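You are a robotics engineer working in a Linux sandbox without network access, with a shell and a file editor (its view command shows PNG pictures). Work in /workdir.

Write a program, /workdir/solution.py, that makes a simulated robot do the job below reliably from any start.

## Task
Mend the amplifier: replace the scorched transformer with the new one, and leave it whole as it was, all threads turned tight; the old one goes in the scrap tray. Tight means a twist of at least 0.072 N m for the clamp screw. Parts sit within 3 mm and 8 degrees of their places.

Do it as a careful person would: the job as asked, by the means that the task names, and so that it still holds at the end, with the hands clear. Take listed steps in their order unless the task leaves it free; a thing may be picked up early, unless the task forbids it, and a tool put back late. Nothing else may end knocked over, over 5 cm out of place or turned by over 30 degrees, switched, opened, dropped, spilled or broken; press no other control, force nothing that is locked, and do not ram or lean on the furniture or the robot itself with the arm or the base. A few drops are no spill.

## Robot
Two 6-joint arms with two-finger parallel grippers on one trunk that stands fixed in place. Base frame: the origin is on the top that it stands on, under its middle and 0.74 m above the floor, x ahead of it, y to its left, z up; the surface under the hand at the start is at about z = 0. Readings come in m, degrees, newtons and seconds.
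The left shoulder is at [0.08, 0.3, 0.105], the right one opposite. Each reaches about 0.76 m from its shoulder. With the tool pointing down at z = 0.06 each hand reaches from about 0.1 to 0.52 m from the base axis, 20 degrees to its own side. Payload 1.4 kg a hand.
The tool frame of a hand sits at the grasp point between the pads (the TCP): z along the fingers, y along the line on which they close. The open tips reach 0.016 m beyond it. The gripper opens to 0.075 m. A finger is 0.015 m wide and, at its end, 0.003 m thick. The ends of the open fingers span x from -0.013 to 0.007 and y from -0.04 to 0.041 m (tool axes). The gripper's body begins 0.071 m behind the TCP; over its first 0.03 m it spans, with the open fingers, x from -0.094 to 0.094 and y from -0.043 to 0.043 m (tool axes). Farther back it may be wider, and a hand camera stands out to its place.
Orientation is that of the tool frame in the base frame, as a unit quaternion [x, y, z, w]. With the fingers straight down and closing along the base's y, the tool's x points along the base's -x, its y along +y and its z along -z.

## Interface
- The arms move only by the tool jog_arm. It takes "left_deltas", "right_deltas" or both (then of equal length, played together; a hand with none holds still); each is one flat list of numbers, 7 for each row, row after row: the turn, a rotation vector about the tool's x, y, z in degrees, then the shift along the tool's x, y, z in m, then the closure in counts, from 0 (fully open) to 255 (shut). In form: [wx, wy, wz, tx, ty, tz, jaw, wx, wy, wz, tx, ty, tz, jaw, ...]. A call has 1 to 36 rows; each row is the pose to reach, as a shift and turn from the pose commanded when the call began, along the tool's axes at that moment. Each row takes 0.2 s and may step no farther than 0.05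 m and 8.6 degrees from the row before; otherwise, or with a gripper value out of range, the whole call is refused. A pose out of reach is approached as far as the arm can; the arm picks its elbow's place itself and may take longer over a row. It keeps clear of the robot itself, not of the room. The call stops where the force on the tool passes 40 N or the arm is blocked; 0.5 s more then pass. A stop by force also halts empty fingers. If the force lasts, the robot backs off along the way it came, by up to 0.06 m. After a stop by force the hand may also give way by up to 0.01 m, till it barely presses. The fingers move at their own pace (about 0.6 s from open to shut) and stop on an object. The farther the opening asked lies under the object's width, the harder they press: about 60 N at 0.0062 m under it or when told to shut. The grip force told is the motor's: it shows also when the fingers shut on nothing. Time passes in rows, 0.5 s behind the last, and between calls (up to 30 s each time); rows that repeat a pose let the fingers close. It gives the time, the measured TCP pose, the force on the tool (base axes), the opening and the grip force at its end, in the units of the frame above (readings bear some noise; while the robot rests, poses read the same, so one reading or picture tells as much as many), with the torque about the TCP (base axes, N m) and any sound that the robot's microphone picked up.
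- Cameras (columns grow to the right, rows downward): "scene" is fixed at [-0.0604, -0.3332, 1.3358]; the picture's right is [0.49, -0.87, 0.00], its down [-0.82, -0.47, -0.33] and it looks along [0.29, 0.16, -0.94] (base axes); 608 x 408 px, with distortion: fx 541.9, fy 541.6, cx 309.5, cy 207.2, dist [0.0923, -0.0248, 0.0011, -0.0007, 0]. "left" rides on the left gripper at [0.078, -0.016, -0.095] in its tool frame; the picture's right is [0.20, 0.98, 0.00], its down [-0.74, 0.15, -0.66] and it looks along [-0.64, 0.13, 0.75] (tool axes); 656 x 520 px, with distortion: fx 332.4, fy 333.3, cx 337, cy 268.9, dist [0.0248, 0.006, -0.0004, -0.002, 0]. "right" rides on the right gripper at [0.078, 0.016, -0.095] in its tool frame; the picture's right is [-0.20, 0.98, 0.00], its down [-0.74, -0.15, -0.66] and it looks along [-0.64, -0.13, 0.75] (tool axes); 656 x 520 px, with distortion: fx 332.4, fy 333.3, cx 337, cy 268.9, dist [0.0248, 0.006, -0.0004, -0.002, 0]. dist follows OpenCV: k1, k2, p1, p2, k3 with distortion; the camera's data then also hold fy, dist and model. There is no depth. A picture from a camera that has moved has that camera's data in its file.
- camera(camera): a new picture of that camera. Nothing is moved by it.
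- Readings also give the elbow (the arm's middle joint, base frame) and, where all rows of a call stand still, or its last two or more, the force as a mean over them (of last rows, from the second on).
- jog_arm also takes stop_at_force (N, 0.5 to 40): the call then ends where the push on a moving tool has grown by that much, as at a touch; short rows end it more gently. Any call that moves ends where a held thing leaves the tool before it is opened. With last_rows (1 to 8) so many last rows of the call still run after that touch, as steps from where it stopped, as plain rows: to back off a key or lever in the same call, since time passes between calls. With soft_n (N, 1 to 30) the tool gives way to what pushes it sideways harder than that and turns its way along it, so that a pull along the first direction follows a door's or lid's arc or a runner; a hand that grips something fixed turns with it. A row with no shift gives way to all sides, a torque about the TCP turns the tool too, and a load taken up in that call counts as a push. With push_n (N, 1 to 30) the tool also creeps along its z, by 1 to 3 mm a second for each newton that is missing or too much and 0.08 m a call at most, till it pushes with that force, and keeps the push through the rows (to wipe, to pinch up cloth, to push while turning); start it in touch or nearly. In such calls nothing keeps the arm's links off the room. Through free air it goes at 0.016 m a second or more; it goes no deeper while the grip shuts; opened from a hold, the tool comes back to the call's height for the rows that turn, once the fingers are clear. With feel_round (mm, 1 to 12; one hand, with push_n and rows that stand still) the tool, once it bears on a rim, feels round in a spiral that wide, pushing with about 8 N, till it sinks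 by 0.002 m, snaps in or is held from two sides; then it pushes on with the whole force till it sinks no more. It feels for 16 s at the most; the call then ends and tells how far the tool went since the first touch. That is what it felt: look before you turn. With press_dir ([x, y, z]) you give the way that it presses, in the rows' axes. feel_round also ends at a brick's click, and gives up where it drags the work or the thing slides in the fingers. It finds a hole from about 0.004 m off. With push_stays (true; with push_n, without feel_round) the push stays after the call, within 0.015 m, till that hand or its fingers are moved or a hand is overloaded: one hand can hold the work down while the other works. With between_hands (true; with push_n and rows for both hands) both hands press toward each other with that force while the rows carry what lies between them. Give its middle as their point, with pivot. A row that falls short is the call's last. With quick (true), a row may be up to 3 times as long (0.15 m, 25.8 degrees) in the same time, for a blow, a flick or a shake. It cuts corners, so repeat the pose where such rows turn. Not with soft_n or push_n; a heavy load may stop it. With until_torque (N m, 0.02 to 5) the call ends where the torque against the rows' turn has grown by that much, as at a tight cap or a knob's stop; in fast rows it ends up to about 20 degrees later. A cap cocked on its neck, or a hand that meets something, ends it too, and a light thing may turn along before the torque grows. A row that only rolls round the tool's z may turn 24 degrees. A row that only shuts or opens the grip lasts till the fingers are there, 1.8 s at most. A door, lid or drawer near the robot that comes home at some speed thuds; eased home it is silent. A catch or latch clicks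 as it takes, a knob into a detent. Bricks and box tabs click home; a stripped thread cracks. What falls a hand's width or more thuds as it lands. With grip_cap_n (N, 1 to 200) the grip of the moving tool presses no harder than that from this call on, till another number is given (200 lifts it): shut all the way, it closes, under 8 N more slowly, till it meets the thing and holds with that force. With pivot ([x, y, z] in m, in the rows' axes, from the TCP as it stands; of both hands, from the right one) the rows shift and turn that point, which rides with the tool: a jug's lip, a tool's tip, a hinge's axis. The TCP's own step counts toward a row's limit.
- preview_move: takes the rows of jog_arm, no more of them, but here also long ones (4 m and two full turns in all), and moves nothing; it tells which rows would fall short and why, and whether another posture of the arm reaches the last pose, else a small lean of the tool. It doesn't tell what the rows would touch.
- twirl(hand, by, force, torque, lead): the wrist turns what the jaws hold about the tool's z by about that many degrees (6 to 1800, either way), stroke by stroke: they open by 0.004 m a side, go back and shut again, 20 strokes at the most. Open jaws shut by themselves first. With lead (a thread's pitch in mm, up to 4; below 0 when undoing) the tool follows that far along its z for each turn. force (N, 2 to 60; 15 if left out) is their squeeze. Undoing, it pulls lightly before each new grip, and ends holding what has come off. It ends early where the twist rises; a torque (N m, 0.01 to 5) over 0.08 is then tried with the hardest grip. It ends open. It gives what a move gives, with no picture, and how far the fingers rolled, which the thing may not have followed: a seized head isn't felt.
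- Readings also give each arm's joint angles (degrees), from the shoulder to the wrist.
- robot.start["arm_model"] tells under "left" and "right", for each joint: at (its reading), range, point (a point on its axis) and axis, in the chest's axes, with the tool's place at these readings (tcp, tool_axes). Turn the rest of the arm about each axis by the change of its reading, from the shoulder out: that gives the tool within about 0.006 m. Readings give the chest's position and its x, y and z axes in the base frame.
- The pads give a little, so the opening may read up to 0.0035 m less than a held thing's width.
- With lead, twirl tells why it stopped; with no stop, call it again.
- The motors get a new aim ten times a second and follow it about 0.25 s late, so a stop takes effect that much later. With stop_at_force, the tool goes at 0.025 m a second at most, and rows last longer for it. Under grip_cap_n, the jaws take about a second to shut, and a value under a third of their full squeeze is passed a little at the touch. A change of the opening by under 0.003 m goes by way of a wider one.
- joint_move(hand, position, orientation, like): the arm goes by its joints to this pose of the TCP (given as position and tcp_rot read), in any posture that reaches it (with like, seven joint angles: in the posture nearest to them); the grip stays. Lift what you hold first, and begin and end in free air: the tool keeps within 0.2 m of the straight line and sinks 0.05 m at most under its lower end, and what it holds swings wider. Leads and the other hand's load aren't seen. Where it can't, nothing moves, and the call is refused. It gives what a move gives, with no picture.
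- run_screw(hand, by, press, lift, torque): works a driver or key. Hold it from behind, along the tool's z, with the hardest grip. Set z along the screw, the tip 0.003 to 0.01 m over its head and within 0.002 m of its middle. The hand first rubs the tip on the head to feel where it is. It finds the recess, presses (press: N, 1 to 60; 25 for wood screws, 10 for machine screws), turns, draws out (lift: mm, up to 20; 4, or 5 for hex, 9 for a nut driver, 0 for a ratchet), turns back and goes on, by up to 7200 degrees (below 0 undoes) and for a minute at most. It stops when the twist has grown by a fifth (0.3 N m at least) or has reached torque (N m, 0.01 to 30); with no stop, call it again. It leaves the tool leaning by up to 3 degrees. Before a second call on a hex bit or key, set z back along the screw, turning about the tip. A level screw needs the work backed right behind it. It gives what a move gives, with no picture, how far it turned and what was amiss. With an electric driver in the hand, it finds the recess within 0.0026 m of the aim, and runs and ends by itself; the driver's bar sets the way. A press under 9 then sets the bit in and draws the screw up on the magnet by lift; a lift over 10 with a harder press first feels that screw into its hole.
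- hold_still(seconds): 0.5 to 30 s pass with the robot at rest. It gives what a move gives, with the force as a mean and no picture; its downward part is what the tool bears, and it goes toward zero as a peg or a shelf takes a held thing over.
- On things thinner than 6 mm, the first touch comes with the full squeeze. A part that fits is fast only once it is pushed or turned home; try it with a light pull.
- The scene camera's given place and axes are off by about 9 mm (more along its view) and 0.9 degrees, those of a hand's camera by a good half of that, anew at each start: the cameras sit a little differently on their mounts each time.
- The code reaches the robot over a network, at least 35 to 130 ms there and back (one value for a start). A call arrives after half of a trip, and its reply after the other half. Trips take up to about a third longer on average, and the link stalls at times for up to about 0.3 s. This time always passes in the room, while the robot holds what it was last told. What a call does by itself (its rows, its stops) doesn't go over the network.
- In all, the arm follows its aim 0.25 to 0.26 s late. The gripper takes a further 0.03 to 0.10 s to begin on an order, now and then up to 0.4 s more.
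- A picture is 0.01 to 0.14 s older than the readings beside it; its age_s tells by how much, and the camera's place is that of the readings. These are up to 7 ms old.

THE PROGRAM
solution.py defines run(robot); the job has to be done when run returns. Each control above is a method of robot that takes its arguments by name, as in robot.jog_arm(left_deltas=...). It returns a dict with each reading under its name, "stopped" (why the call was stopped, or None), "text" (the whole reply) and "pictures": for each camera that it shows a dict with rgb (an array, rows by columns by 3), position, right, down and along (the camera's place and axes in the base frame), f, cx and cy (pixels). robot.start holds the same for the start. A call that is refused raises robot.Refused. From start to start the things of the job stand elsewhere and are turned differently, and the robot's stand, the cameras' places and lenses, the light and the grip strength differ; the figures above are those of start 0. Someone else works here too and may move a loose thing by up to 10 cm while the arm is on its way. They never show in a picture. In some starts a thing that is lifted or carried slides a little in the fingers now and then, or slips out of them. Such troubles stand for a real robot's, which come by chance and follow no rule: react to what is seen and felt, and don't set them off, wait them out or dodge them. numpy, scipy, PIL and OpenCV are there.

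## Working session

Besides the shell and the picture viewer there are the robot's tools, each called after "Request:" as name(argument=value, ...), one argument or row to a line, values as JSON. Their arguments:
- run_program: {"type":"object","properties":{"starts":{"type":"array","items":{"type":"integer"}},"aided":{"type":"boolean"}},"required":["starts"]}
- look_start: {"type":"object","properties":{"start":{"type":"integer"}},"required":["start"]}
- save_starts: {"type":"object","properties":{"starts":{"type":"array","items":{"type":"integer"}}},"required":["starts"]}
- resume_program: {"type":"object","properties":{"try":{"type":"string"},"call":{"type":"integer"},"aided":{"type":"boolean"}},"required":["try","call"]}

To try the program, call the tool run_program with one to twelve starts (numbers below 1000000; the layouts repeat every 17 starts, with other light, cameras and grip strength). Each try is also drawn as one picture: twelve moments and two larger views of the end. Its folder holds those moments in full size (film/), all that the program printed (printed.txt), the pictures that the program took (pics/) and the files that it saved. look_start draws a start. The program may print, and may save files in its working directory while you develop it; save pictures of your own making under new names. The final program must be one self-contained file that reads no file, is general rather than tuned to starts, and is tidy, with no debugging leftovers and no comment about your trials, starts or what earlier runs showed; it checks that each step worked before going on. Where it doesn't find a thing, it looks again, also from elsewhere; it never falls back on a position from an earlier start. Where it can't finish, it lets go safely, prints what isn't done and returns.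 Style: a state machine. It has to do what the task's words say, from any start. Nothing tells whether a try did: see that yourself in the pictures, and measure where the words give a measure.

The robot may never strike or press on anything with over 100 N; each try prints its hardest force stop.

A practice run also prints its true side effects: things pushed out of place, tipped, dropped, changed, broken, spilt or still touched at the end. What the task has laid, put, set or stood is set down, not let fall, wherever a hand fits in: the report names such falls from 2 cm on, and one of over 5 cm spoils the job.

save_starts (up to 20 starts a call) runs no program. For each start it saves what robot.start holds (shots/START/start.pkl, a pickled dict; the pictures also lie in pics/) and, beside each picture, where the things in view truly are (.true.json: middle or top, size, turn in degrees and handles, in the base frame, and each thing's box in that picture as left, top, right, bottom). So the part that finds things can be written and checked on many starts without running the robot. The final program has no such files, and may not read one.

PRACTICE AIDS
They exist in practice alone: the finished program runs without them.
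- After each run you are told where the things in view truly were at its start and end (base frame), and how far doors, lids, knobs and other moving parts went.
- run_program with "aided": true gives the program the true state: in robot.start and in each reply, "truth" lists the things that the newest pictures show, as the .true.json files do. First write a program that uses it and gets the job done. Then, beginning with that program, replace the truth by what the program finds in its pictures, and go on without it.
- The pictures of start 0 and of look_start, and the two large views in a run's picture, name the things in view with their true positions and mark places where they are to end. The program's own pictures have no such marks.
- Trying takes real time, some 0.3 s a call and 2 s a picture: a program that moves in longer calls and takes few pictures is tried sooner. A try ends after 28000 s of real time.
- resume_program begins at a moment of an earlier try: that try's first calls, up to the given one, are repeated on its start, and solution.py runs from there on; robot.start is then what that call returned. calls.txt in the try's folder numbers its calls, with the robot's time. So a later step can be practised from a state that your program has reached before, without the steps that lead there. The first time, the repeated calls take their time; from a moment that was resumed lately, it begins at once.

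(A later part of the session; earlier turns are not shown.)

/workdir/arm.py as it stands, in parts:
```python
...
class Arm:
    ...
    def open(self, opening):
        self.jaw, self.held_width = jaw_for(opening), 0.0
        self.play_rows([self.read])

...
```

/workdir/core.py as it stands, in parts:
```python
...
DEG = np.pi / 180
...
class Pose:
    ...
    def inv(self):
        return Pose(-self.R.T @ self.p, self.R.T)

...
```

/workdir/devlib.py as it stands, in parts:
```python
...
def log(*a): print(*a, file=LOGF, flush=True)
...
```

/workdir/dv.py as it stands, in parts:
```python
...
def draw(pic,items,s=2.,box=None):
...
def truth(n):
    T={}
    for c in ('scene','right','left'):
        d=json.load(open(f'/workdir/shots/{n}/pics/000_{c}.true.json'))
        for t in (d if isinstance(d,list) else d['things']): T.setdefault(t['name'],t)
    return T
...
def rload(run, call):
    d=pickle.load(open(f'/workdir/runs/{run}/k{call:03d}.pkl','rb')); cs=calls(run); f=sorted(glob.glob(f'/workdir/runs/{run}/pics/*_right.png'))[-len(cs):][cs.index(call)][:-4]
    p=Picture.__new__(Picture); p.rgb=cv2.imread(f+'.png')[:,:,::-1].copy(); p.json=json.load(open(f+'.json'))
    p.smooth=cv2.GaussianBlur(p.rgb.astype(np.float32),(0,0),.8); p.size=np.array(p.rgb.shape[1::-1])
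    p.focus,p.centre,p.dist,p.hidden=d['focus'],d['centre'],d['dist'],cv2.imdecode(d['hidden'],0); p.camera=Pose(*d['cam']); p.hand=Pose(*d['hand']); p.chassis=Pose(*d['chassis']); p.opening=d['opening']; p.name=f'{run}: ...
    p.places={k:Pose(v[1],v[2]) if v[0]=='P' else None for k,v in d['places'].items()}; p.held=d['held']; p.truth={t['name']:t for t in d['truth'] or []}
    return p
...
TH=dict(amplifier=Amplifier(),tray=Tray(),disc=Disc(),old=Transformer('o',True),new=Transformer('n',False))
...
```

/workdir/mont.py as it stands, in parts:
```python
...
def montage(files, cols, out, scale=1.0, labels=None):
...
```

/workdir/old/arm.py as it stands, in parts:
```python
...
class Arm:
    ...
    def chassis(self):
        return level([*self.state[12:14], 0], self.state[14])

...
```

Request:
run_program(
  starts=[17,18,19,20,21,22,23,24,25,26,27,28],
  aided=true,
)

```text
start 17: the program ran to its end; ended at 461 s after 269 calls; force stops 0; side effects: ps burnt was dropped, not set down; picture: runs/048_start17/film.png
truly, at the start (base frame, m): amplifier chassis middle [0.282, -0.186, 0.031], turned -115.0 degrees; new transformer middle [0.473, -0.357, 0.022], turned 156.0 degrees; clamp disc middle [0.289, -0.151, 0.053], turned -115.0 degrees; scorched transformer middle [0.285, -0.159, 0.037], turned -115.0 degrees; yellow test lead middle [0.37, 0.27, 0.003]; red test lead middle [0.369, 0.38, 0.003]; yellow plug middle [0.246, 0.297, 0.007], turned -90.0 degrees; red plug middle [0.256, 0.353, 0.007], turned -90.0 degrees; yellow plug middle [0.246, 0.243, 0.007], turned -90.0 degrees; spares board middle [0.37, -0.46, 0.011], turned -90.0 degrees; red plug middle [0.256, 0.407, 0.007], turned -90.0 degrees; leaflet middle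 [0.63, -0.195, 0.133], turned -90.0 degrees; cross screwdriver middle [0.37, -0.522, 0.024], turned 0.0 degrees; scrap tray middle [0.337, 0.085, 0.015], turned -82.0 degrees; yellow polishing cloth middle [0.569, 0.56, 0.017], its own corners [[0.551, 0.566, 0.001], [0.525, 0.49, 0.001], [0.629, 0.551, 0.001], [0.66, 0.613, 0.001]], 22% lying open; blue test lead middle [0.369, -0.66, 0.003]
truly, at the end (base frame, m): amplifier chassis middle [0.282, -0.186, 0.031], turned -115.0 degrees; new transformer middle [0.285, -0.16, 0.037], turned -115.0 degrees; clamp disc middle [0.289, -0.151, 0.053], turned -115.0 degrees; clamp screw middle [0.29, -0.151, 0.056], turned 47.0 degrees; scorched transformer middle [0.301, 0.102, 0.019], turned 132.0 degrees; scrap top [0.336, 0.088, 0.004], turned -83.0 degrees; red test lead middle [0.369, 0.38, 0.003]; red plug middle [0.256, 0.407, 0.007], turned -90.0 degrees; red plug middle [0.256, 0.353, 0.007], turned -90.0 degrees; yellow plug middle [0.246, 0.297, 0.007], turned -90.0 degrees; yellow test lead middle [0.37, 0.27, 0.003]; spares board middle [0.37, -0.46, 0.011], turned -90.0 degrees; yellow plug middle [0.246, 0.243, 0.007], turned -90.0 degrees; cross screwdriver middle [0.37, -0.522, 0.024], turned 0.0 degrees; yellow polishing cloth middle [0.569, 0.56, 0.017], its own corners [[0.551, 0.566, 0.001], [0.525, 0.49, 0.001], [0.629, 0.551, 0.001], [0.66, 0.613, 0.001]], 22% lying open; drive drum middle [0.08, -0.495, 0.013], turned -86.0 degrees
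While trying to lay the scorched transformer in the scrap tray: dropped.
While trying to plug the new transformer in: dropped.
While trying to plug the new transformer in: the new transformer is nowhere to be seen.
The amplifier is mended.

start 18: the program ran to its end; ended at 499 s after 312 calls; force stops 0; side effects: none; picture: runs/048_start18/film.png
truly, at the start (base frame, m): amplifier chassis middle [0.283, -0.12, 0.031], turned -86.0 degrees; new transformer middle [0.366, -0.371, 0.024], turned -11.0 degrees; clamp disc middle [0.272, -0.086, 0.053], turned -86.0 degrees; scorched transformer middle [0.273, -0.095, 0.037], turned -86.0 degrees; scrap top [0.293, 0.129, 0.004], turned -91.0 degrees; yellow test lead middle [0.32, 0.32, 0.003]; spares board middle [0.32, -0.387, 0.011], turned -90.0 degrees; red test lead middle [0.319, 0.43, 0.003]; cross screwdriver middle [0.32, -0.449, 0.024], turned 0.0 degrees; yellow plug middle [0.196, 0.293, 0.007], turned -90.0 degrees; scrap tray middle [0.293, 0.129, 0.015], turned -91.0 degrees; leaflet middle [0.58, -0.145, 0.133], turned -90.0 degrees; yellow plug middle [0.196, 0.347, 0.007], turned -90.0 degrees; red plug middle [0.206, 0.403, 0.007], turned -90.0 degrees; red plug middle [0.206, 0.457, 0.007], turned -90.0 degrees; yellow polishing cloth middle [0.519, 0.61, 0.017], its own corners [[0.501, 0.616, 0.001], [0.475, 0.54, 0.001], [0.579, 0.601, 0.001], [0.61, 0.663, 0.001]], 22% lying open
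truly, at the end (base frame, m): amplifier chassis middle [0.283, -0.119, 0.031], turned -86.0 degrees; new transformer middle [0.273, -0.095, 0.037], turned -87.0 degrees; clamp disc middle [0.272, -0.086, 0.053], turned -87.0 degrees; scrap top [0.293, 0.13, 0.004], turned -91.0 degrees; red test lead middle [0.319, 0.43, 0.003]; spares board middle [0.32, -0.387, 0.011], turned -90.0 degrees; yellow test lead middle [0.32, 0.32, 0.003]; red plug middle [0.206, 0.403, 0.007], turned -90.0 degrees; red plug middle [0.206, 0.457, 0.007], turned -90.0 degrees; cross screwdriver middle [0.32, -0.449, 0.024], turned 0.0 degrees; yellow plug middle [0.196, 0.347, 0.007], turned -90.0 degrees; yellow plug middle [0.196, 0.293, 0.007], turned -90.0 degrees; yellow polishing cloth middle [0.519, 0.61, 0.017], its own corners [[0.501, 0.616, 0.001], [0.475, 0.54, 0.001], [0.579, 0.601, 0.001], [0.61, 0.663, 0.001]], 22% lying open; leaflet middle [0.58, -0.145, 0.133], turned -90.0 degrees; scrap tray middle [0.293, 0.13, 0.015], turned -91.0 degrees; blue test lead middle [0.319, -0.61, 0.003]
While trying to lay the scorched transformer in the scrap tray: dropped.
While trying to plug the new transformer in: dropped.
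While trying to plug the new transformer in: the new transformer is nowhere to be seen.
The amplifier is mended.

start 19: the program ran to its end; ended at 505 s after 300 calls; force stops 0; side effects: none; picture: runs/048_start19/film.png
truly, at the start (base frame, m): amplifier chassis middle [0.286, -0.178, 0.031], turned -110.0 degrees; new transformer middle [0.383, -0.405, 0.024], turned 23.0 degrees; clamp disc middle [0.291, -0.143, 0.053], turned -110.0 degrees; scorched transformer middle [0.288, -0.152, 0.037], turned -110.0 degrees; scrap top [0.369, 0.107, 0.004], turned -116.0 degrees; yellow test lead middle [0.37, 0.27, 0.003]; red test lead middle [0.369, 0.38, 0.003]; yellow plug middle [0.246, 0.297, 0.007], turned -90.0 degrees; red plug middle [0.256, 0.353, 0.007], turned -90.0 degrees; yellow plug middle [0.246, 0.243, 0.007], turned -90.0 degrees; red plug middle [0.256, 0.407, 0.007], turned -90.0 degrees; spares board middle [0.344, -0.461, 0.011], turned -85.0 degrees; scrap tray middle [0.369, 0.107, 0.015], turned -116.0 degrees; leaflet middle [0.623, -0.167, 0.133], turned -92.0 degrees; cross screwdriver middle [0.35, -0.523, 0.024], turned 5.0 degrees; yellow polishing cloth middle [0.569, 0.56, 0.017], its own corners [[0.551, 0.566, 0.001], [0.525, 0.49, 0.001], [0.629, 0.551, 0.001], [0.66, 0.613, 0.001]], 22% lying open
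truly, at the end (base frame, m): amplifier chassis middle [0.286, -0.178, 0.031], turned -110.0 degrees; new transformer middle [0.287, -0.152, 0.037], turned -110.0 degrees; clamp disc middle [0.29, -0.143, 0.053], turned -111.0 degrees; clamp screw middle [0.291, -0.143, 0.056], turned 45.0 degrees; scorched transformer middle [0.346, 0.111, 0.019], turned -112.0 degrees; red test lead middle [0.369, 0.38, 0.003]; red plug middle [0.256, 0.407, 0.007], turned -90.0 degrees; red plug middle [0.256, 0.353, 0.007], turned -90.0 degrees; yellow plug middle [0.246, 0.297, 0.007], turned -90.0 degrees; yellow test lead middle [0.37, 0.27, 0.003]; spares board middle [0.344, -0.462, 0.011], turned -85.0 degrees; yellow plug middle [0.246, 0.243, 0.007], turned -90.0 degrees; cross screwdriver middle [0.35, -0.524, 0.024], turned 5.0 degrees; yellow polishing cloth middle [0.569, 0.56, 0.017], its own corners [[0.551, 0.566, 0.001], [0.525, 0.49, 0.001], [0.629, 0.551, 0.001], [0.66, 0.613, 0.001]], 22% lying open; drive drum middle [0.08, -0.495, 0.013], turned -86.0 degrees; scrap tray middle [0.369, 0.107, 0.015], turned -116.0 degrees
While trying to lay the scorched transformer in the scrap tray: dropped.
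While trying to plug the new transformer in: dropped.
While trying to plug the new transformer in: the new transformer is nowhere to be seen.
The amplifier is mended.

start 20: the program ran to its end; ended at 274 s after 182 calls; force stops 0; side effects: none; picture: runs/048_start20/film.png
truly, at the start (base frame, m): amplifier chassis middle [0.358, -0.105, 0.031], turned -92.0 degrees; new transformer middle [0.37, -0.339, 0.02], turned 38.0 degrees; clamp disc middle [0.351, -0.07, 0.053], turned -92.0 degrees; clamp screw middle [0.351, -0.07, 0.052], turned -92.0 degrees; scorched transformer middle [0.351, -0.08, 0.037], turned -92.0 degrees; scrap top [0.277, 0.143, 0.004], turned -88.0 degrees; yellow test lead middle [0.32, 0.32, 0.003]; red test lead middle [0.319, 0.43, 0.003]; spares board middle [0.295, -0.45, 0.011], turned -92.0 degrees; yellow plug middle [0.196, 0.293, 0.007], turned -90.0 degrees; scrap tray middle [0.277, 0.143, 0.015], turned -88.0 degrees; yellow plug middle [0.196, 0.347, 0.007], turned -90.0 degrees; cross screwdriver middle [0.293, -0.512, 0.024], turned -2.0 degrees; leaflet middle [0.579, -0.099, 0.133], turned -94.0 degrees; yellow polishing cloth middle [0.519, 0.61, 0.017], its own corners [[0.501, 0.616, 0.001], [0.475, 0.54, 0.001], [0.579, 0.601, 0.001], [0.61, 0.663, 0.001]], 22% lying open; blue plug middle [0.196, -0.583, 0.007], turned -90.0 degrees
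truly, at the end (base frame, m): amplifier chassis middle [0.358, -0.105, 0.031], turned -92.0 degrees; new transformer middle [0.37, -0.339, 0.02], turned 38.0 degrees; clamp disc middle [0.311, -0.026, 0.029], turned -102.0 degrees; clamp screw middle [0.311, -0.025, 0.034], turned 52.0 degrees; scorched transformer middle [0.33, 0.036, 0.033], turned -75.0 degrees; scrap top [0.269, 0.171, 0.004], turned -83.0 degrees; red test lead middle [0.319, 0.43, 0.003]; yellow test lead middle [0.32, 0.32, 0.003]; yellow plug middle [0.196, 0.347, 0.007], turned -90.0 degrees; spares board middle [0.295, -0.45, 0.011], turned -92.0 degrees; yellow plug middle [0.196, 0.293, 0.007], turned -90.0 degrees; cross screwdriver middle [0.293, -0.512, 0.024], turned -2.0 degrees; scrap tray middle [0.269, 0.171, 0.015], turned -83.0 degrees; yellow polishing cloth middle [0.519, 0.61, 0.017], its own corners [[0.501, 0.616, 0.001], [0.475, 0.54, 0.001], [0.579, 0.601, 0.001], [0.61, 0.663, 0.001]], 22% lying open; leaflet middle [0.579, -0.099, 0.133], turned -94.0 degrees; drive drum middle [0.03, -0.445, 0.013], turned -86.0 degrees
While trying to lay the scorched transformer in the scrap tray: dropped.
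While trying to lift the scorched transformer out: there is no way to take the scorched transformer.
While trying to lift the scorched transformer out: there is no way to take the scorched transformer.
While trying to lift the scorched transformer out: there is no way to take the scorched transformer.
While trying to lift the scorched transformer out: there is no way to take the scorched transformer.
While trying to lift the scorched transformer out: there is no way to take the scorched transformer.
While trying to lift the scorched transformer out: there is no way to take the scorched transformer.
Not done: lift the scorched transformer out; lay the scorched transformer in the scrap tray; pick up the new transformer; plug the new transformer in; pick the clamp disc up again; put the clamp disc back; turn the clamp screw tight.

start 21: the program ran to its end; ended at 246 s after 176 calls; force stops 0; side effects: ps burnt was dropped, not set down; picture: runs/048_start21/film.png
truly, at the start (base frame, m): amplifier chassis middle [0.268, -0.073, 0.031], turned -43.0 degrees; new transformer middle [0.412, -0.305, 0.024], turned 11.0 degrees; clamp disc middle [0.237, -0.055, 0.053], turned -43.0 degrees; scorched transformer middle [0.244, -0.061, 0.037], turned -43.0 degrees; scrap top [0.365, 0.206, 0.004], turned -99.0 degrees; spares board middle [0.371, -0.352, 0.011], turned -95.0 degrees; yellow test lead middle [0.37, 0.37, 0.003]; scrap tray middle [0.365, 0.206, 0.015], turned -99.0 degrees; cross screwdriver middle [0.366, -0.414, 0.024], turned -5.0 degrees; yellow plug middle [0.246, 0.343, 0.007], turned -90.0 degrees; yellow plug middle [0.246, 0.397, 0.007], turned -90.0 degrees; red test lead middle [0.369, 0.48, 0.003]; red plug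 middle [0.256, 0.453, 0.007], turned -90.0 degrees; red plug middle [0.256, 0.507, 0.007], turned -90.0 degrees; blue test lead middle [0.369, -0.56, 0.003]; blue plug middle [0.246, -0.533, 0.007], turned -90.0 degrees
truly, at the end (base frame, m): amplifier chassis middle [0.268, -0.073, 0.031], turned -43.0 degrees; new transformer middle [0.412, -0.305, 0.024], turned 11.0 degrees; clamp disc middle [0.167, -0.042, 0.029], turned -44.0 degrees; scorched transformer middle [0.296, 0.078, 0.015], turned -38.0 degrees; scrap top [0.366, 0.208, 0.004], turned -99.0 degrees; yellow test lead middle [0.37, 0.37, 0.003]; red test lead middle [0.369, 0.48, 0.003]; yellow plug middle [0.246, 0.397, 0.007], turned -90.0 degrees; red plug middle [0.256, 0.453, 0.007], turned -90.0 degrees; spares board middle [0.371, -0.352, 0.011], turned -95.0 degrees; yellow plug middle [0.246, 0.343, 0.007], turned -90.0 degrees; cross screwdriver middle [0.366, -0.414, 0.024], turned -5.0 degrees; red plug middle [0.256, 0.507, 0.007], turned -90.0 degrees; scrap tray middle [0.366, 0.208, 0.015], turned -99.0 degrees; blue plug middle [0.246, -0.533, 0.007], turned -90.0 degrees; drive drum middle [0.08, -0.395, 0.013], turned -86.0 degrees
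While trying to lay the scorched transformer in the scrap tray: dropped.
While trying to lift the scorched transformer out: there is no way to take the scorched transformer.
While trying to lift the scorched transformer out: there is no way to take the scorched transformer.
While trying to lift the scorched transformer out: there is no way to take the scorched transformer.
While trying to lift the scorched transformer out: there is no way to take the scorched transformer.
While trying to lift the scorched transformer out: there is no way to take the scorched transformer.
While trying to lift the scorched transformer out: there is no way to take the scorched transformer.
Not done: lift the scorched transformer out; lay the scorched transformer in the scrap tray; pick up the new transformer; plug the new transformer in; pick the clamp disc up again; put the clamp disc back; turn the clamp screw tight.

start 22: the program ran to its end; ended at 405 s after 274 calls; force stops 0; side effects: none; picture: runs/048_start22/film.png
truly, at the start (base frame, m): amplifier chassis middle [0.25, -0.175, 0.031], turned -91.0 degrees; new transformer middle [0.394, -0.34, 0.024], turned 91.0 degrees; clamp disc middle [0.243, -0.14, 0.053], turned -91.0 degrees; scorched transformer middle [0.242, -0.149, 0.037], turned -91.0 degrees; scrap top [0.381, 0.079, 0.004], turned -69.0 degrees; yellow test lead middle [0.37, 0.27, 0.003]; red test lead middle [0.369, 0.38, 0.003]; yellow plug middle [0.246, 0.297, 0.007], turned -90.0 degrees; spares board middle [0.368, -0.442, 0.011], turned -87.0 degrees; red plug middle [0.256, 0.353, 0.007], turned -90.0 degrees; red plug middle [0.256, 0.407, 0.007], turned -90.0 degrees; cross screwdriver middle [0.372, -0.504,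 0.024], turned 3.0 degrees; leaflet middle [0.63, -0.195, 0.133], turned -90.0 degrees; scrap tray middle [0.381, 0.079, 0.015], turned -69.0 degrees; yellow polishing cloth middle [0.569, 0.56, 0.017], its own corners [[0.551, 0.566, 0.001], [0.525, 0.49, 0.001], [0.629, 0.551, 0.001], [0.66, 0.613, 0.001]], 22% lying open; blue test lead middle [0.369, -0.66, 0.003]
truly, at the end (base frame, m): amplifier chassis middle [0.25, -0.175, 0.031], turned -91.0 degrees; new transformer middle [0.243, -0.149, 0.037], turned -91.0 degrees; clamp disc middle [0.243, -0.141, 0.053], turned -91.0 degrees; clamp screw middle [0.242, -0.14, 0.056], turned 83.0 degrees; scorched transformer middle [0.356, 0.063, 0.019], turned -116.0 degrees; scrap top [0.381, 0.079, 0.004], turned -69.0 degrees; red test lead middle [0.369, 0.38, 0.003]; red plug middle [0.256, 0.407, 0.007], turned -90.0 degrees; red plug middle [0.256, 0.353, 0.007], turned -90.0 degrees; yellow plug middle [0.246, 0.297, 0.007], turned -90.0 degrees; spares board middle [0.368, -0.442, 0.011], turned -87.0 degrees; yellow test lead middle [0.37, 0.27, 0.003]; cross screwdriver middle [0.371, -0.504, 0.024], turned 3.0 degrees; yellow polishing cloth middle [0.569, 0.56, 0.017], its own corners [[0.551, 0.566, 0.001], [0.525, 0.49, 0.001], [0.629, 0.551, 0.001], [0.66, 0.613, 0.001]], 22% lying open; drive drum middle [0.08, -0.495, 0.013], turned -86.0 degrees; leaflet middle [0.63, -0.195, 0.133], turned -90.0 degrees
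While trying to lay the scorched transformer in the scrap tray: dropped.
While trying to plug the new transformer in: dropped.
While trying to pick up the new transformer: there is no way to take the new transformer.
While trying to plug the new transformer in: the load has slipped out of the fingers.
The amplifier is mended.

start 23: the program ran to its end; ended at 396 s after 282 calls; force stops 0; side effects: none; picture: runs/048_start23/film.png
truly, at the start (base frame, m): amplifier chassis middle [0.296, -0.241, 0.031], turned -81.0 degrees; new transformer middle [0.331, -0.515, 0.024], turned -41.0 degrees; clamp disc middle [0.283, -0.208, 0.053], turned -81.0 degrees; scorched transformer middle [0.284, -0.217, 0.037], turned -81.0 degrees; scrap top [0.284, 0.028, 0.004], turned -85.0 degrees; leaflet middle [0.53, -0.245, 0.133], turned -90.0 degrees; red test lead middle [0.269, 0.33, 0.003]; yellow test lead middle [0.27, 0.22, 0.003]; yellow polishing cloth middle [0.469, 0.51, 0.017], its own corners [[0.451, 0.516, 0.001], [0.425, 0.44, 0.001], [0.529, 0.501, 0.001], [0.56, 0.563, 0.001]], 22% lying open; spares board middle [0.274, -0.529, 0.011], turned -93.0 degrees; scrap tray middle [0.284, 0.028, 0.015], turned -85.0 degrees; cross screwdriver middle [0.271, -0.591, 0.024], turned -3.0 degrees; blue test lead middle [0.269, -0.71, 0.003]
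truly, at the end (base frame, m): amplifier chassis middle [0.296, -0.241, 0.031], turned -81.0 degrees; new transformer middle [0.284, -0.217, 0.04], turned -81.0 degrees; clamp disc middle [0.283, -0.207, 0.055], turned -81.0 degrees; clamp screw middle [0.283, -0.207, 0.056], turned 89.0 degrees; scorched transformer middle [0.261, 0.017, 0.019], turned -109.0 degrees; scrap top [0.284, 0.028, 0.004], turned -85.0 degrees; red test lead middle [0.269, 0.33, 0.003]; yellow polishing cloth middle [0.469, 0.51, 0.017], its own corners [[0.451, 0.516, 0.001], [0.425, 0.44, 0.001], [0.529, 0.501, 0.001], [0.56, 0.563, 0.001]], 22% lying open; leaflet middle [0.53, -0.245, 0.133], turned -90.0 degrees; yellow test lead middle [0.27, 0.22, 0.003]; spares board middle [0.274, -0.529, 0.011], turned -93.0 degrees; cross screwdriver middle [0.271, -0.591, 0.024], turned -3.0 degrees; scrap tray middle [0.284, 0.028, 0.015], turned -85.0 degrees; grey cloth tray middle [0.475, 0.74, 0.015], turned -90.0 degrees; blue test lead middle [0.269, -0.71, 0.003]; drive drum middle [-0.02, -0.545, 0.013], turned -86.0 degrees
While trying to lay the scorched transformer in the scrap tray: dropped.
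While trying to plug the new transformer in: dropped.
While trying to plug the new transformer in: the new transformer doesn't sit right.
The amplifier is mended.

start 24: the program ran to its end; ended at 521 s after 309 calls; force stops 0; side effects: ps burnt was dropped, not set down; picture: runs/048_start24/film.png
truly, at the start (base frame, m): amplifier chassis middle [0.252, -0.139, 0.031], turned -107.0 degrees; new transformer middle [0.293, -0.393, 0.024], turned -172.0 degrees; clamp disc middle [0.255, -0.103, 0.053], turned -107.0 degrees; scorched transformer middle [0.252, -0.112, 0.037], turned -107.0 degrees; yellow test lead middle [0.32, 0.32, 0.003]; red test lead middle [0.319, 0.43, 0.003]; spares board middle [0.297, -0.413, 0.011], turned -87.0 degrees; scrap tray middle [0.303, 0.143, 0.015], turned -67.0 degrees; yellow plug middle [0.196, 0.293, 0.007], turned -90.0 degrees; yellow plug middle [0.196, 0.347, 0.007], turned -90.0 degrees; cross screwdriver middle [0.3, -0.475, 0.024], turned 3.0 degrees; red plug middle [0.206, 0.403, 0.007], turned -90.0 degrees; leaflet middle [0.575, -0.098, 0.133], turned -93.0 degrees; red plug middle [0.206, 0.457, 0.007], turned -90.0 degrees; blue test lead middle [0.319, -0.61, 0.003]; yellow polishing cloth middle [0.519, 0.61, 0.017], its own corners [[0.501, 0.616, 0.001], [0.475, 0.54, 0.001], [0.579, 0.601, 0.001], [0.61, 0.663, 0.001]], 22% lying open
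truly, at the end (base frame, m): amplifier chassis middle [0.252, -0.139, 0.031], turned -107.0 degrees; new transformer middle [0.252, -0.112, 0.037], turned -107.0 degrees; clamp disc middle [0.254, -0.103, 0.053], turned -107.0 degrees; red test lead middle [0.319, 0.43, 0.003]; yellow test lead middle [0.32, 0.32, 0.003]; spares board middle [0.297, -0.413, 0.011], turned -87.0 degrees; red plug middle [0.206, 0.403, 0.007], turned -90.0 degrees; red plug middle [0.206, 0.457, 0.007], turned -90.0 degrees; yellow plug middle [0.196, 0.347, 0.007], turned -90.0 degrees; cross screwdriver middle [0.3, -0.475, 0.024], turned 3.0 degrees; yellow plug middle [0.196, 0.293, 0.007], turned -90.0 degrees; yellow polishing cloth middle [0.519, 0.61, 0.017], its own corners [[0.501, 0.616, 0.001], [0.475, 0.54, 0.001], [0.579, 0.601, 0.001], [0.61, 0.663, 0.001]], 22% lying open; scrap tray middle [0.28, 0.143, 0.015], turned -68.0 degrees; drive drum middle [0.03, -0.445, 0.013], turned -86.0 degrees; blue test lead middle [0.319, -0.61, 0.003]; leaflet middle [0.575, -0.098, 0.133], turned -93.0 degrees
While trying to lay the scorched transformer in the scrap tray: dropped.
While trying to plug the new transformer in: dropped.
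While trying to plug the new transformer in: the new transformer is nowhere to be seen.
While trying to plug the new transformer in: the new transformer is nowhere to be seen.
The amplifier is mended.

start 25: the program ran to its end; ended at 374 s after 250 calls; force stops 0; side effects: none; picture: runs/048_start25/film.png
truly, at the start (base frame, m): amplifier chassis middle [0.283, -0.192, 0.031], turned -74.0 degrees; new transformer middle [0.466, -0.236, 0.015], turned 68.0 degrees; clamp disc middle [0.266, -0.16, 0.053], turned -74.0 degrees; scorched transformer middle [0.269, -0.17, 0.037], turned -74.0 degrees; yellow test lead middle [0.37, 0.27, 0.003]; red test lead middle [0.369, 0.38, 0.003]; yellow plug middle [0.246, 0.297, 0.007], turned -90.0 degrees; red plug middle [0.256, 0.353, 0.007], turned -90.0 degrees; yellow plug middle [0.246, 0.243, 0.007], turned -90.0 degrees; spares board middle [0.373, -0.46, 0.011], turned -88.0 degrees; red plug middle [0.256, 0.407, 0.007], turned -90.0 degrees; scrap tray middle [0.35, 0.09, 0.015], turned -107.0 degrees; cross screwdriver middle [0.375, -0.522, 0.024], turned 2.0 degrees; leaflet middle [0.637, -0.193, 0.133], turned -91.0 degrees; yellow polishing cloth middle [0.569, 0.56, 0.017], its own corners [[0.551, 0.566, 0.001], [0.525, 0.49, 0.001], [0.629, 0.551, 0.001], [0.66, 0.613, 0.001]], 22% lying open; blue test lead middle [0.369, -0.66, 0.003]
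truly, at the end (base frame, m): amplifier chassis middle [0.284, -0.192, 0.031], turned -74.0 degrees; new transformer middle [0.269, -0.169, 0.037], turned -74.0 degrees; clamp disc middle [0.266, -0.161, 0.053], turned -73.0 degrees; scorched transformer middle [0.34, 0.131, 0.019], turned -109.0 degrees; scrap top [0.365, 0.134, 0.004], turned -99.0 degrees; red test lead middle [0.369, 0.38, 0.003]; red plug middle [0.256, 0.407, 0.007], turned -90.0 degrees; red plug middle [0.256, 0.353, 0.007], turned -90.0 degrees; yellow plug middle [0.246, 0.297, 0.007], turned -90.0 degrees; yellow test lead middle [0.37, 0.27, 0.003]; spares board middle [0.373, -0.46, 0.011], turned -88.0 degrees; yellow plug middle [0.246, 0.243, 0.007], turned -90.0 degrees; cross screwdriver middle [0.375, -0.522, 0.024], turned 2.0 degrees; yellow polishing cloth middle [0.569, 0.56, 0.017], its own corners [[0.551, 0.566, 0.001], [0.525, 0.49, 0.001], [0.629, 0.551, 0.001], [0.66, 0.613, 0.001]], 22% lying open; scrap tray middle [0.365, 0.134, 0.015], turned -99.0 degrees; leaflet middle [0.637, -0.193, 0.133], turned -91.0 degrees
While trying to lay the scorched transformer in the scrap tray: dropped.
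While trying to plug the new transformer in: dropped.
The amplifier is mended.

start 26: the program ran to its end; ended at 378 s after 250 calls; force stops 0; side effects: none; picture: runs/048_start26/film.png
truly, at the start (base frame, m): amplifier chassis middle [0.377, -0.118, 0.031], turned -89.0 degrees; new transformer middle [0.216, -0.119, 0.015], turned 8.0 degrees; clamp disc middle [0.368, -0.083, 0.053], turned -89.0 degrees; scorched transformer middle [0.369, -0.093, 0.037], turned -89.0 degrees; yellow test lead middle [0.32, 0.32, 0.003]; spares board middle [0.301, -0.398, 0.011], turned -99.0 degrees; red test lead middle [0.319, 0.43, 0.003]; scrap tray middle [0.299, 0.14, 0.015], turned -71.0 degrees; cross screwdriver middle [0.291, -0.459, 0.024], turned -9.0 degrees; yellow plug middle [0.196, 0.293, 0.007], turned -90.0 degrees; leaflet middle [0.589, -0.164, 0.133], turned -89.0 degrees; yellow plug middle [0.196, 0.347, 0.007], turned -90.0 degrees; red plug middle [0.206, 0.403, 0.007], turned -90.0 degrees; red plug middle [0.206, 0.457, 0.007], turned -90.0 degrees; blue test lead middle [0.319, -0.61, 0.003]; yellow polishing cloth middle [0.519, 0.61, 0.017], its own corners [[0.501, 0.616, 0.001], [0.475, 0.54, 0.001], [0.579, 0.601, 0.001], [0.61, 0.663, 0.001]], 22% lying open
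truly, at the end (base frame, m): amplifier chassis middle [0.377, -0.118, 0.031], turned -89.0 degrees; new transformer middle [0.33, -0.098, 0.047], turned -52.0 degrees; clamp disc middle [0.297, -0.002, 0.029], turned -131.0 degrees; scorched transformer middle [0.269, 0.121, 0.019], turned -72.0 degrees; red test lead middle [0.319, 0.43, 0.003]; spares board middle [0.301, -0.398, 0.011], turned -99.0 degrees; yellow test lead middle [0.32, 0.32, 0.003]; red plug middle [0.206, 0.403, 0.007], turned -90.0 degrees; red plug middle [0.206, 0.457, 0.007], turned -90.0 degrees; cross screwdriver middle [0.291, -0.459, 0.024], turned -9.0 degrees; yellow plug middle [0.196, 0.347, 0.007], turned -90.0 degrees; yellow plug middle [0.196, 0.293, 0.007], turned -90.0 degrees; yellow polishing cloth middle [0.519, 0.61, 0.017], its own corners [[0.501, 0.616, 0.001], [0.475, 0.54, 0.001], [0.579, 0.601, 0.001], [0.61, 0.663, 0.001]], 22% lying open; scrap tray middle [0.299, 0.14, 0.015], turned -71.0 degrees; leaflet middle [0.589, -0.164, 0.133], turned -89.0 degrees; blue plug middle [0.196, -0.583, 0.007], turned -90.0 degrees
While trying to lay the scorched transformer in the scrap tray: dropped.
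While trying to lift the scorched transformer out: the scorched transformer has moved.
While trying to plug the new transformer in: dropped.
While trying to pick up the new transformer: the new transformer is not to be seen.
While trying to pick up the new transformer: the new transformer is not to be seen.
While trying to pick up the new transformer: the new transformer is not to be seen.
While trying to pick up the new transformer: the new transformer is not to be seen.
While trying to pick up the new transformer: the new transformer is not to be seen.
While trying to pick up the new transformer: the new transformer is not to be seen.
Not done: pick up the new transformer; plug the new transformer in; pick the clamp disc up again; put the clamp disc back; turn the clamp screw tight.

start 27: the program ran to its end; ended at 510 s after 254 calls; force stops 0; side effects: ps burnt was dropped, not set down; picture: runs/048_start27/film.png
truly, at the start (base frame, m): amplifier chassis middle [0.23, -0.16, 0.031], turned -84.0 degrees; new transformer middle [0.47, -0.356, 0.024], turned 45.0 degrees; clamp disc middle [0.219, -0.126, 0.053], turned -84.0 degrees; scorched transformer middle [0.22, -0.136, 0.037], turned -84.0 degrees; yellow test lead middle [0.37, 0.27, 0.003]; red test lead middle [0.369, 0.38, 0.003]; yellow plug middle [0.246, 0.297, 0.007], turned -90.0 degrees; spares board middle [0.358, -0.434, 0.011], turned -96.0 degrees; red plug middle [0.256, 0.353, 0.007], turned -90.0 degrees; red plug middle [0.256, 0.407, 0.007], turned -90.0 degrees; cross screwdriver middle [0.351, -0.496, 0.024], turned -6.0 degrees; scrap tray middle [0.34, 0.096, 0.015], turned -104.0 degrees; leaflet middle [0.639, -0.164, 0.133], turned -91.0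 degrees; yellow polishing cloth middle [0.569, 0.56, 0.017], its own corners [[0.551, 0.566, 0.001], [0.525, 0.49, 0.001], [0.629, 0.551, 0.001], [0.66, 0.613, 0.001]], 22% lying open; blue test lead middle [0.369, -0.66, 0.003]; drive drum middle [0.08, -0.495, 0.013], turned -86.0 degrees
truly, at the end (base frame, m): amplifier chassis middle [0.23, -0.16, 0.031], turned -84.0 degrees; new transformer middle [0.47, -0.356, 0.024], turned 45.0 degrees; clamp disc middle [0.173, -0.07, 0.029], turned -84.0 degrees; clamp screw middle [0.173, -0.071, 0.034], turned 88.0 degrees; scorched transformer middle [0.243, -0.101, 0.037], turned -89.0 degrees; scrap top [0.34, 0.096, 0.004], turned -104.0 degrees; red test lead middle [0.369, 0.38, 0.003]; red plug middle [0.256, 0.407, 0.007], turned -90.0 degrees; red plug middle [0.256, 0.353, 0.007], turned -90.0 degrees; spares board middle [0.358, -0.434, 0.011], turned -96.0 degrees; yellow plug middle [0.246, 0.297, 0.007], turned -90.0 degrees; yellow test lead middle [0.37, 0.27, 0.003]; cross screwdriver middle [0.351, -0.496, 0.024], turned -6.0 degrees; yellow polishing cloth middle [0.569, 0.56, 0.017], its own corners [[0.551, 0.566, 0.001], [0.525, 0.49, 0.001], [0.629, 0.551, 0.001], [0.66, 0.613, 0.001]], 22% lying open; drive drum middle [0.08, -0.495, 0.013], turned -86.0 degrees; leaflet middle [0.639, -0.164, 0.133], turned -91.0 degrees
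While trying to lay the scorched transformer in the scrap tray: dropped.
While trying to lift the scorched transformer out: there is no way to take the scorched transformer.
While trying to lift the scorched transformer out: there is no way to take the scorched transformer.
While trying to lift the scorched transformer out: there is no way to take the scorched transformer.
While trying to lift the scorched transformer out: there is no way to take the scorched transformer.
While trying to lift the scorched transformer out: there is no way to take the scorched transformer.
While trying to lift the scorched transformer out: the scorched transformer is nowhere to be seen.
Not done: lift the scorched transformer out; lay the scorched transformer in the scrap tray; pick up the new transformer; plug the new transformer in; pick the clamp disc up again; put the clamp disc back; turn the clamp screw tight.

start 28: the program ran to its end; ended at 251 s after 170 calls; force stops 0; side effects: ps burnt was dropped, not set down; picture: runs/048_start28/film.png
truly, at the start (base frame, m): amplifier chassis middle [0.287, -0.157, 0.031], turned -86.0 degrees; new transformer middle [0.381, -0.412, 0.024], turned 41.0 degrees; clamp disc middle [0.276, -0.122, 0.053], turned -86.0 degrees; clamp screw middle [0.276, -0.122, 0.052], turned -86.0 degrees; scorched transformer middle [0.277, -0.132, 0.037], turned -86.0 degrees; scrap top [0.377, 0.147, 0.004], turned -97.0 degrees; yellow test lead middle [0.32, 0.32, 0.003]; leaflet middle [0.558, -0.181, 0.133], turned -90.0 degrees; scrap tray middle [0.377, 0.147, 0.015], turned -97.0 degrees; red test lead middle [0.319, 0.43, 0.003]; spares board middle [0.298, -0.424, 0.011], turned -94.0 degrees; yellow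 plug middle [0.196, 0.293, 0.007], turned -90.0 degrees; cross screwdriver middle [0.293, -0.486, 0.024], turned -4.0 degrees; red plug middle [0.206, 0.457, 0.007], turned -90.0 degrees; blue test lead middle [0.319, -0.61, 0.003]; yellow polishing cloth middle [0.519, 0.61, 0.017], its own corners [[0.501, 0.616, 0.001], [0.475, 0.54, 0.001], [0.579, 0.601, 0.001], [0.61, 0.663, 0.001]], 22% lying open
truly, at the end (base frame, m): amplifier chassis middle [0.287, -0.157, 0.031], turned -86.0 degrees; new transformer middle [0.381, -0.412, 0.024], turned 41.0 degrees; clamp disc middle [0.233, -0.066, 0.029], turned -86.0 degrees; clamp screw middle [0.232, -0.067, 0.034], turned 99.0 degrees; scorched transformer middle [0.368, 0.101, 0.027], turned -99.0 degrees; scrap top [0.377, 0.146, 0.004], turned -97.0 degrees; red test lead middle [0.319, 0.43, 0.003]; yellow test lead middle [0.32, 0.32, 0.003]; spares board middle [0.298, -0.424, 0.011], turned -94.0 degrees; yellow plug middle [0.196, 0.347, 0.007], turned -90.0 degrees; cross screwdriver middle [0.293, -0.486, 0.024], turned -4.0 degrees; yellow plug middle [0.196, 0.293, 0.007], turned -90.0 degrees; leaflet middle [0.558, -0.181, 0.133], turned -90.0 degrees; yellow polishing cloth middle [0.519, 0.61, 0.017], its own corners [[0.501, 0.616, 0.001], [0.475, 0.54, 0.001], [0.579, 0.601, 0.001], [0.61, 0.663, 0.001]], 22% lying open; scrap tray middle [0.377, 0.146, 0.015], turned -97.0 degrees; blue test lead middle [0.319, -0.61, 0.003]
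While trying to lay the scorched transformer in the scrap tray: dropped.
While trying to lift the scorched transformer out: there is no way to take the scorched transformer.
While trying to lift the scorched transformer out: there is no way to take the scorched transformer.
While trying to lift the scorched transformer out: there is no way to take the scorched transformer.
While trying to lift the scorched transformer out: there is no way to take the scorched transformer.
While trying to lift the scorched transformer out: there is no way to take the scorched transformer.
While trying to lift the scorched transformer out: there is no way to take the scorched transformer.
Not done: lift the scorched transformer out; lay the scorched transformer in the scrap tray; pick up the new transformer; plug the new transformer in; pick the clamp disc up again; put the clamp disc back; turn the clamp screw tight.
```

```bash
cd /workdir && python - <<'E'
from dv import *
import re
ims=[];L=[]
for s,name in ((20,'scorched'),(21,'scorched'),(27,'scorched'),(28,'scorched'),(26,'new'),(23,'new')):
    run=f'048_start{s}'; lines=open(f'runs/{run}/log.txt').read().split('\n')
    i=[k for k,l in enumerate(lines) if l.startswith('DROP '+name)][0]
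    cs=[int(re.match(r' L(\d+)',l)[1]) for l in lines[i:] if l.startswith(' L')]
    k='old' if name=='scorched' else 'new'
    for c in cs[:40]:
        p=rload(run,c); t=p.truth.get(name+' transformer')
        if t and np.linalg.norm(p.places[k].p-t['centre'])<.035: break
    print(run,lines[i],c,t['centre'],t['tilt'],t['yaw'],'belief',p.places[k].p*1e3,round(p.places[k].tilt/DEG),round(p.places[k].yaw/DEG),'in amp',(p.chassis.inv@p.places[k]).p*1e3)
    ims.append(draw(p,[(TH[k].outline,p.places[k])],1.)); L.append(f'{s}:{c}')
montage(ims,3,'view/a.png',.75,L)
E
for s in 26 23; do ./sec 048_start$s SEAT_NEW RETAKE_DISC 200 | grep -E '^ L|TROUBLE|DROP|grasp' | sed -E 's/tip \[[^]]*\]//; s/amp [0-9]+\/[0-9]+ \[[^]]*\]//' | head -$((s==26?12:26)); echo; done
```

```text
048_start20 DROP scorched transformer 0.54 158 [0.33, 0.036, 0.033] 32 -75.0 belief [337.52  36.15  17.68] 32 -78 in amp [-106.26  -29.99   17.68]
048_start21 DROP scorched transformer 0.62 152 [0.296, 0.078, 0.015] 180 -38.0 belief [293.01  83.04  -0.01] 1 -45 in amp [-58.74 137.26  -0.01]
048_start27 DROP scorched transformer 0.23 234 [0.243, -0.101, 0.037] 0 -89.0 belief [287.   103.92  72.06] 29 -107 in amp [-222.47   94.95   72.06]
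048_start28 DROP scorched transformer 0.85 146 [0.368, 0.101, 0.027] 13 -99.0 belief [362.31 112.18  15.56] 12 -99 in amp [-223.88  108.53   15.56]
048_start26 DROP new transformer 0.83 203 [0.337, -0.089, 0.05] 28 -77.0 belief [345.77 -72.31  32.62] 28 -75 in amp [ -4.89 -25.2   32.62]
048_start23 DROP new transformer 0.71 194 [0.237, -0.293, 0.041] 173 -107.0 belief [ 233.64 -292.51   24.98] 9 -108 in amp [ 70.95 -51.93  24.98]
DROP new transformer 0.83
!! TROUBLE dropped ['seat_new:1021', 'insert:1263', 'travel:1205', 'swing:800', 'play_rows:1455']
 L203   | new - | SEARCH new 107/130 [345.8 -72.3 32.6 27.9 -74.8] TRUE [337. -89. 50.] 28 -77.0
 L205   | new 111/125 [0.6 0.2 -0.2 0 -0.5 0.5] TRUE [337. -89. 50.] 28 -77.0
grasp (-150, 0)
grasp (-150, 0)
 L208   | new 84/114 [-2.6 -1. 1.9 -2.1 -0.4 1.7] TRUE [337. -89. 50.] 28 -77.0
 L210   | new 87/113 [-0.1 -0.2 0.6 1.3 0 -0.1] TRUE [337. -89. 50.] 28 -77.0
 L212   | new - | SEARCH new - TRUE [330. -98. 47.] 90 -53.0
!! TROUBLE the new transformer is not to be seen ['lift_new:1014', 'take:1229', 'settle:1211', 'see:1113']
 L215   | new 74/118 [-16.3 -12.7 -0.9 -24.8 51.6 81.1] TRUE [330. -98. 47.] 90 -52.0
 L217   | new 79/120 [-5.1 -3.1 10.1 2.6 -2.8 2.3] TRUE [330. -98. 47.] 90 -52.0

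DROP new transformer 0.71
!! TROUBLE dropped ['seat_new:1021', 'insert:1263', 'travel:1205', 'swing:800', 'play_rows:1455']
 L194   | new - | SEARCH new 100/130 [233.6 -292.5 25. 8.7 -107.8] TRUE [237. -293. 41.] 173 -107.0
 L196   | new 96/120 [-0.3 0.1 0.3 -0.3 0.1 -2.9] TRUE [237. -293. 41.] 173 -107.0
grasp (-150, 0)
grasp (-150, 0)
 L199   | new 94/125 [-1.1 1.4 -0.4 2.2 2.5 4.1] TRUE [237. -293. 41.] 173 -107.0
 L201   | new 96/113 [0. -1. 1.3 -4.1 -0.9 1.6] TRUE [237. -293. 41.] 173 -107.0
 L203   | new 85/125 [-0.1 0.5 0.1 6.1 0.8 -1.7] TRUE [237. -293. 41.] 173 -107.0
 L205   | new 107/124 [0.2 0 -0.6 -4.5 -1.2 1.4] TRUE [237. -293. 41.] 173 -107.0
 L207   | new 92/124 [-0.5 0.5 0 5.8 2.5 -1.8] TRUE [237. -293. 41.] 173 -107.0
 L209   | new 98/113 [0.5 -0.6 0.1 -5.4 -2.5 1.9] TRUE [237. -293. 41.] 173 -107.0
 L211   | new 92/124 [-0.6 0.7 -0.3 5.6 3. -2.] TRUE [237. -293. 41.] 173 -107.0
 L213   | new 87/123 [0.3 -1. 1. -5.8 -2.4 2.6] TRUE [237. -293. 41.] 173 -107.0
 L215   | new 97/124 [-0.4 1.1 -0.7 5.8 1.3 -2.3] TRUE [237. -293. 41.] 173 -107.0
 L217   | new 85/120 [0.3 -1. 0.5 -6. -0.5 2.7] TRUE [237. -293. 41.] 173 -107.0
 L219   | new 77/124 [0 0 0.1 -0.1 -0.7 0.2] TRUE [237. -293. 41.] 173 -107.0
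 L221  new 93/124 [0.6 1. -0.4 6. 0.9 -2.9] |  HELD in [0.1 -0.7 24.4] at [68.8 -53.1 26. 3.5 -25.4] TRUE [238. -293. 41.] 173 -107.0
 L225  new 102/124 [-0.1 0.3 -0.2 0.7 0.1 -0.1] |  HELD in [-0.2 -0.8 24.5] at [-1.2 -1.9 89.2 1. -0.2] TRUE [283. -216. 105.] 174 -82.0
 L227  new 97/124 [-0.3 0.1 -0.5 0 0.6 0.] |  HELD in [-0.5 -0.6 25.] at [-0.5 -1. 50.6 0.8 -0.] TRUE [284. -217. 67.] 174 -82.0
 L229  new 94/125 [-0.1 0 -0.2 -0.1 0.4 -0.1] |  HELD in [-0.7 -0.5 25.1] at [0.1 0.9 48.9 0.5 0.] TRUE [286. -217. 65.] 173 -82.0
 L231  new 93/124 [0.2 -0.1 0.2 -0.2 -0.3 0.1] |  HELD in [-0.4 -0.6 24.9] at [0. 0 48.7 0.6 0.2] TRUE [285. -217. 65.] 173 -81.0
 L233  new 93/124 [-0.6 0.7 0.1 2. 2. -0.2] |  HELD in [-1.3 -0.6 24.8] at [1. 0.1 45.8 2.4 -0.2] TRUE [286. -219. 61.] 176 -82.0
 L235  new 98/125 [0.2 -0.1 0.2 -0.2 -0.5 0.1] |  HELD in [-1.1 -0.7 24.6] at [-0.9 -0.1 46.8 0.2 -0.] TRUE [285. -216. 62.] 174 -82.0
 L237  new 96/124 [-0.1 0 -0.1 0.1 0.6 -0.2] |  HELD in [-1.2 -0.6 24.7] at [-0.4 0.2 48.8 0.4 -0.3] TRUE [285. -217. 64.] 174 -82.0
 L239  new 98/124 [0.1 0.2 0.1 0.4 -0.5 0.] |  HELD in [-1.2 -0.8 24.6] at [-1. -1.2 41.1 0.9 -0.1] TRUE [284. -217. 57.] 174 -81.0
```

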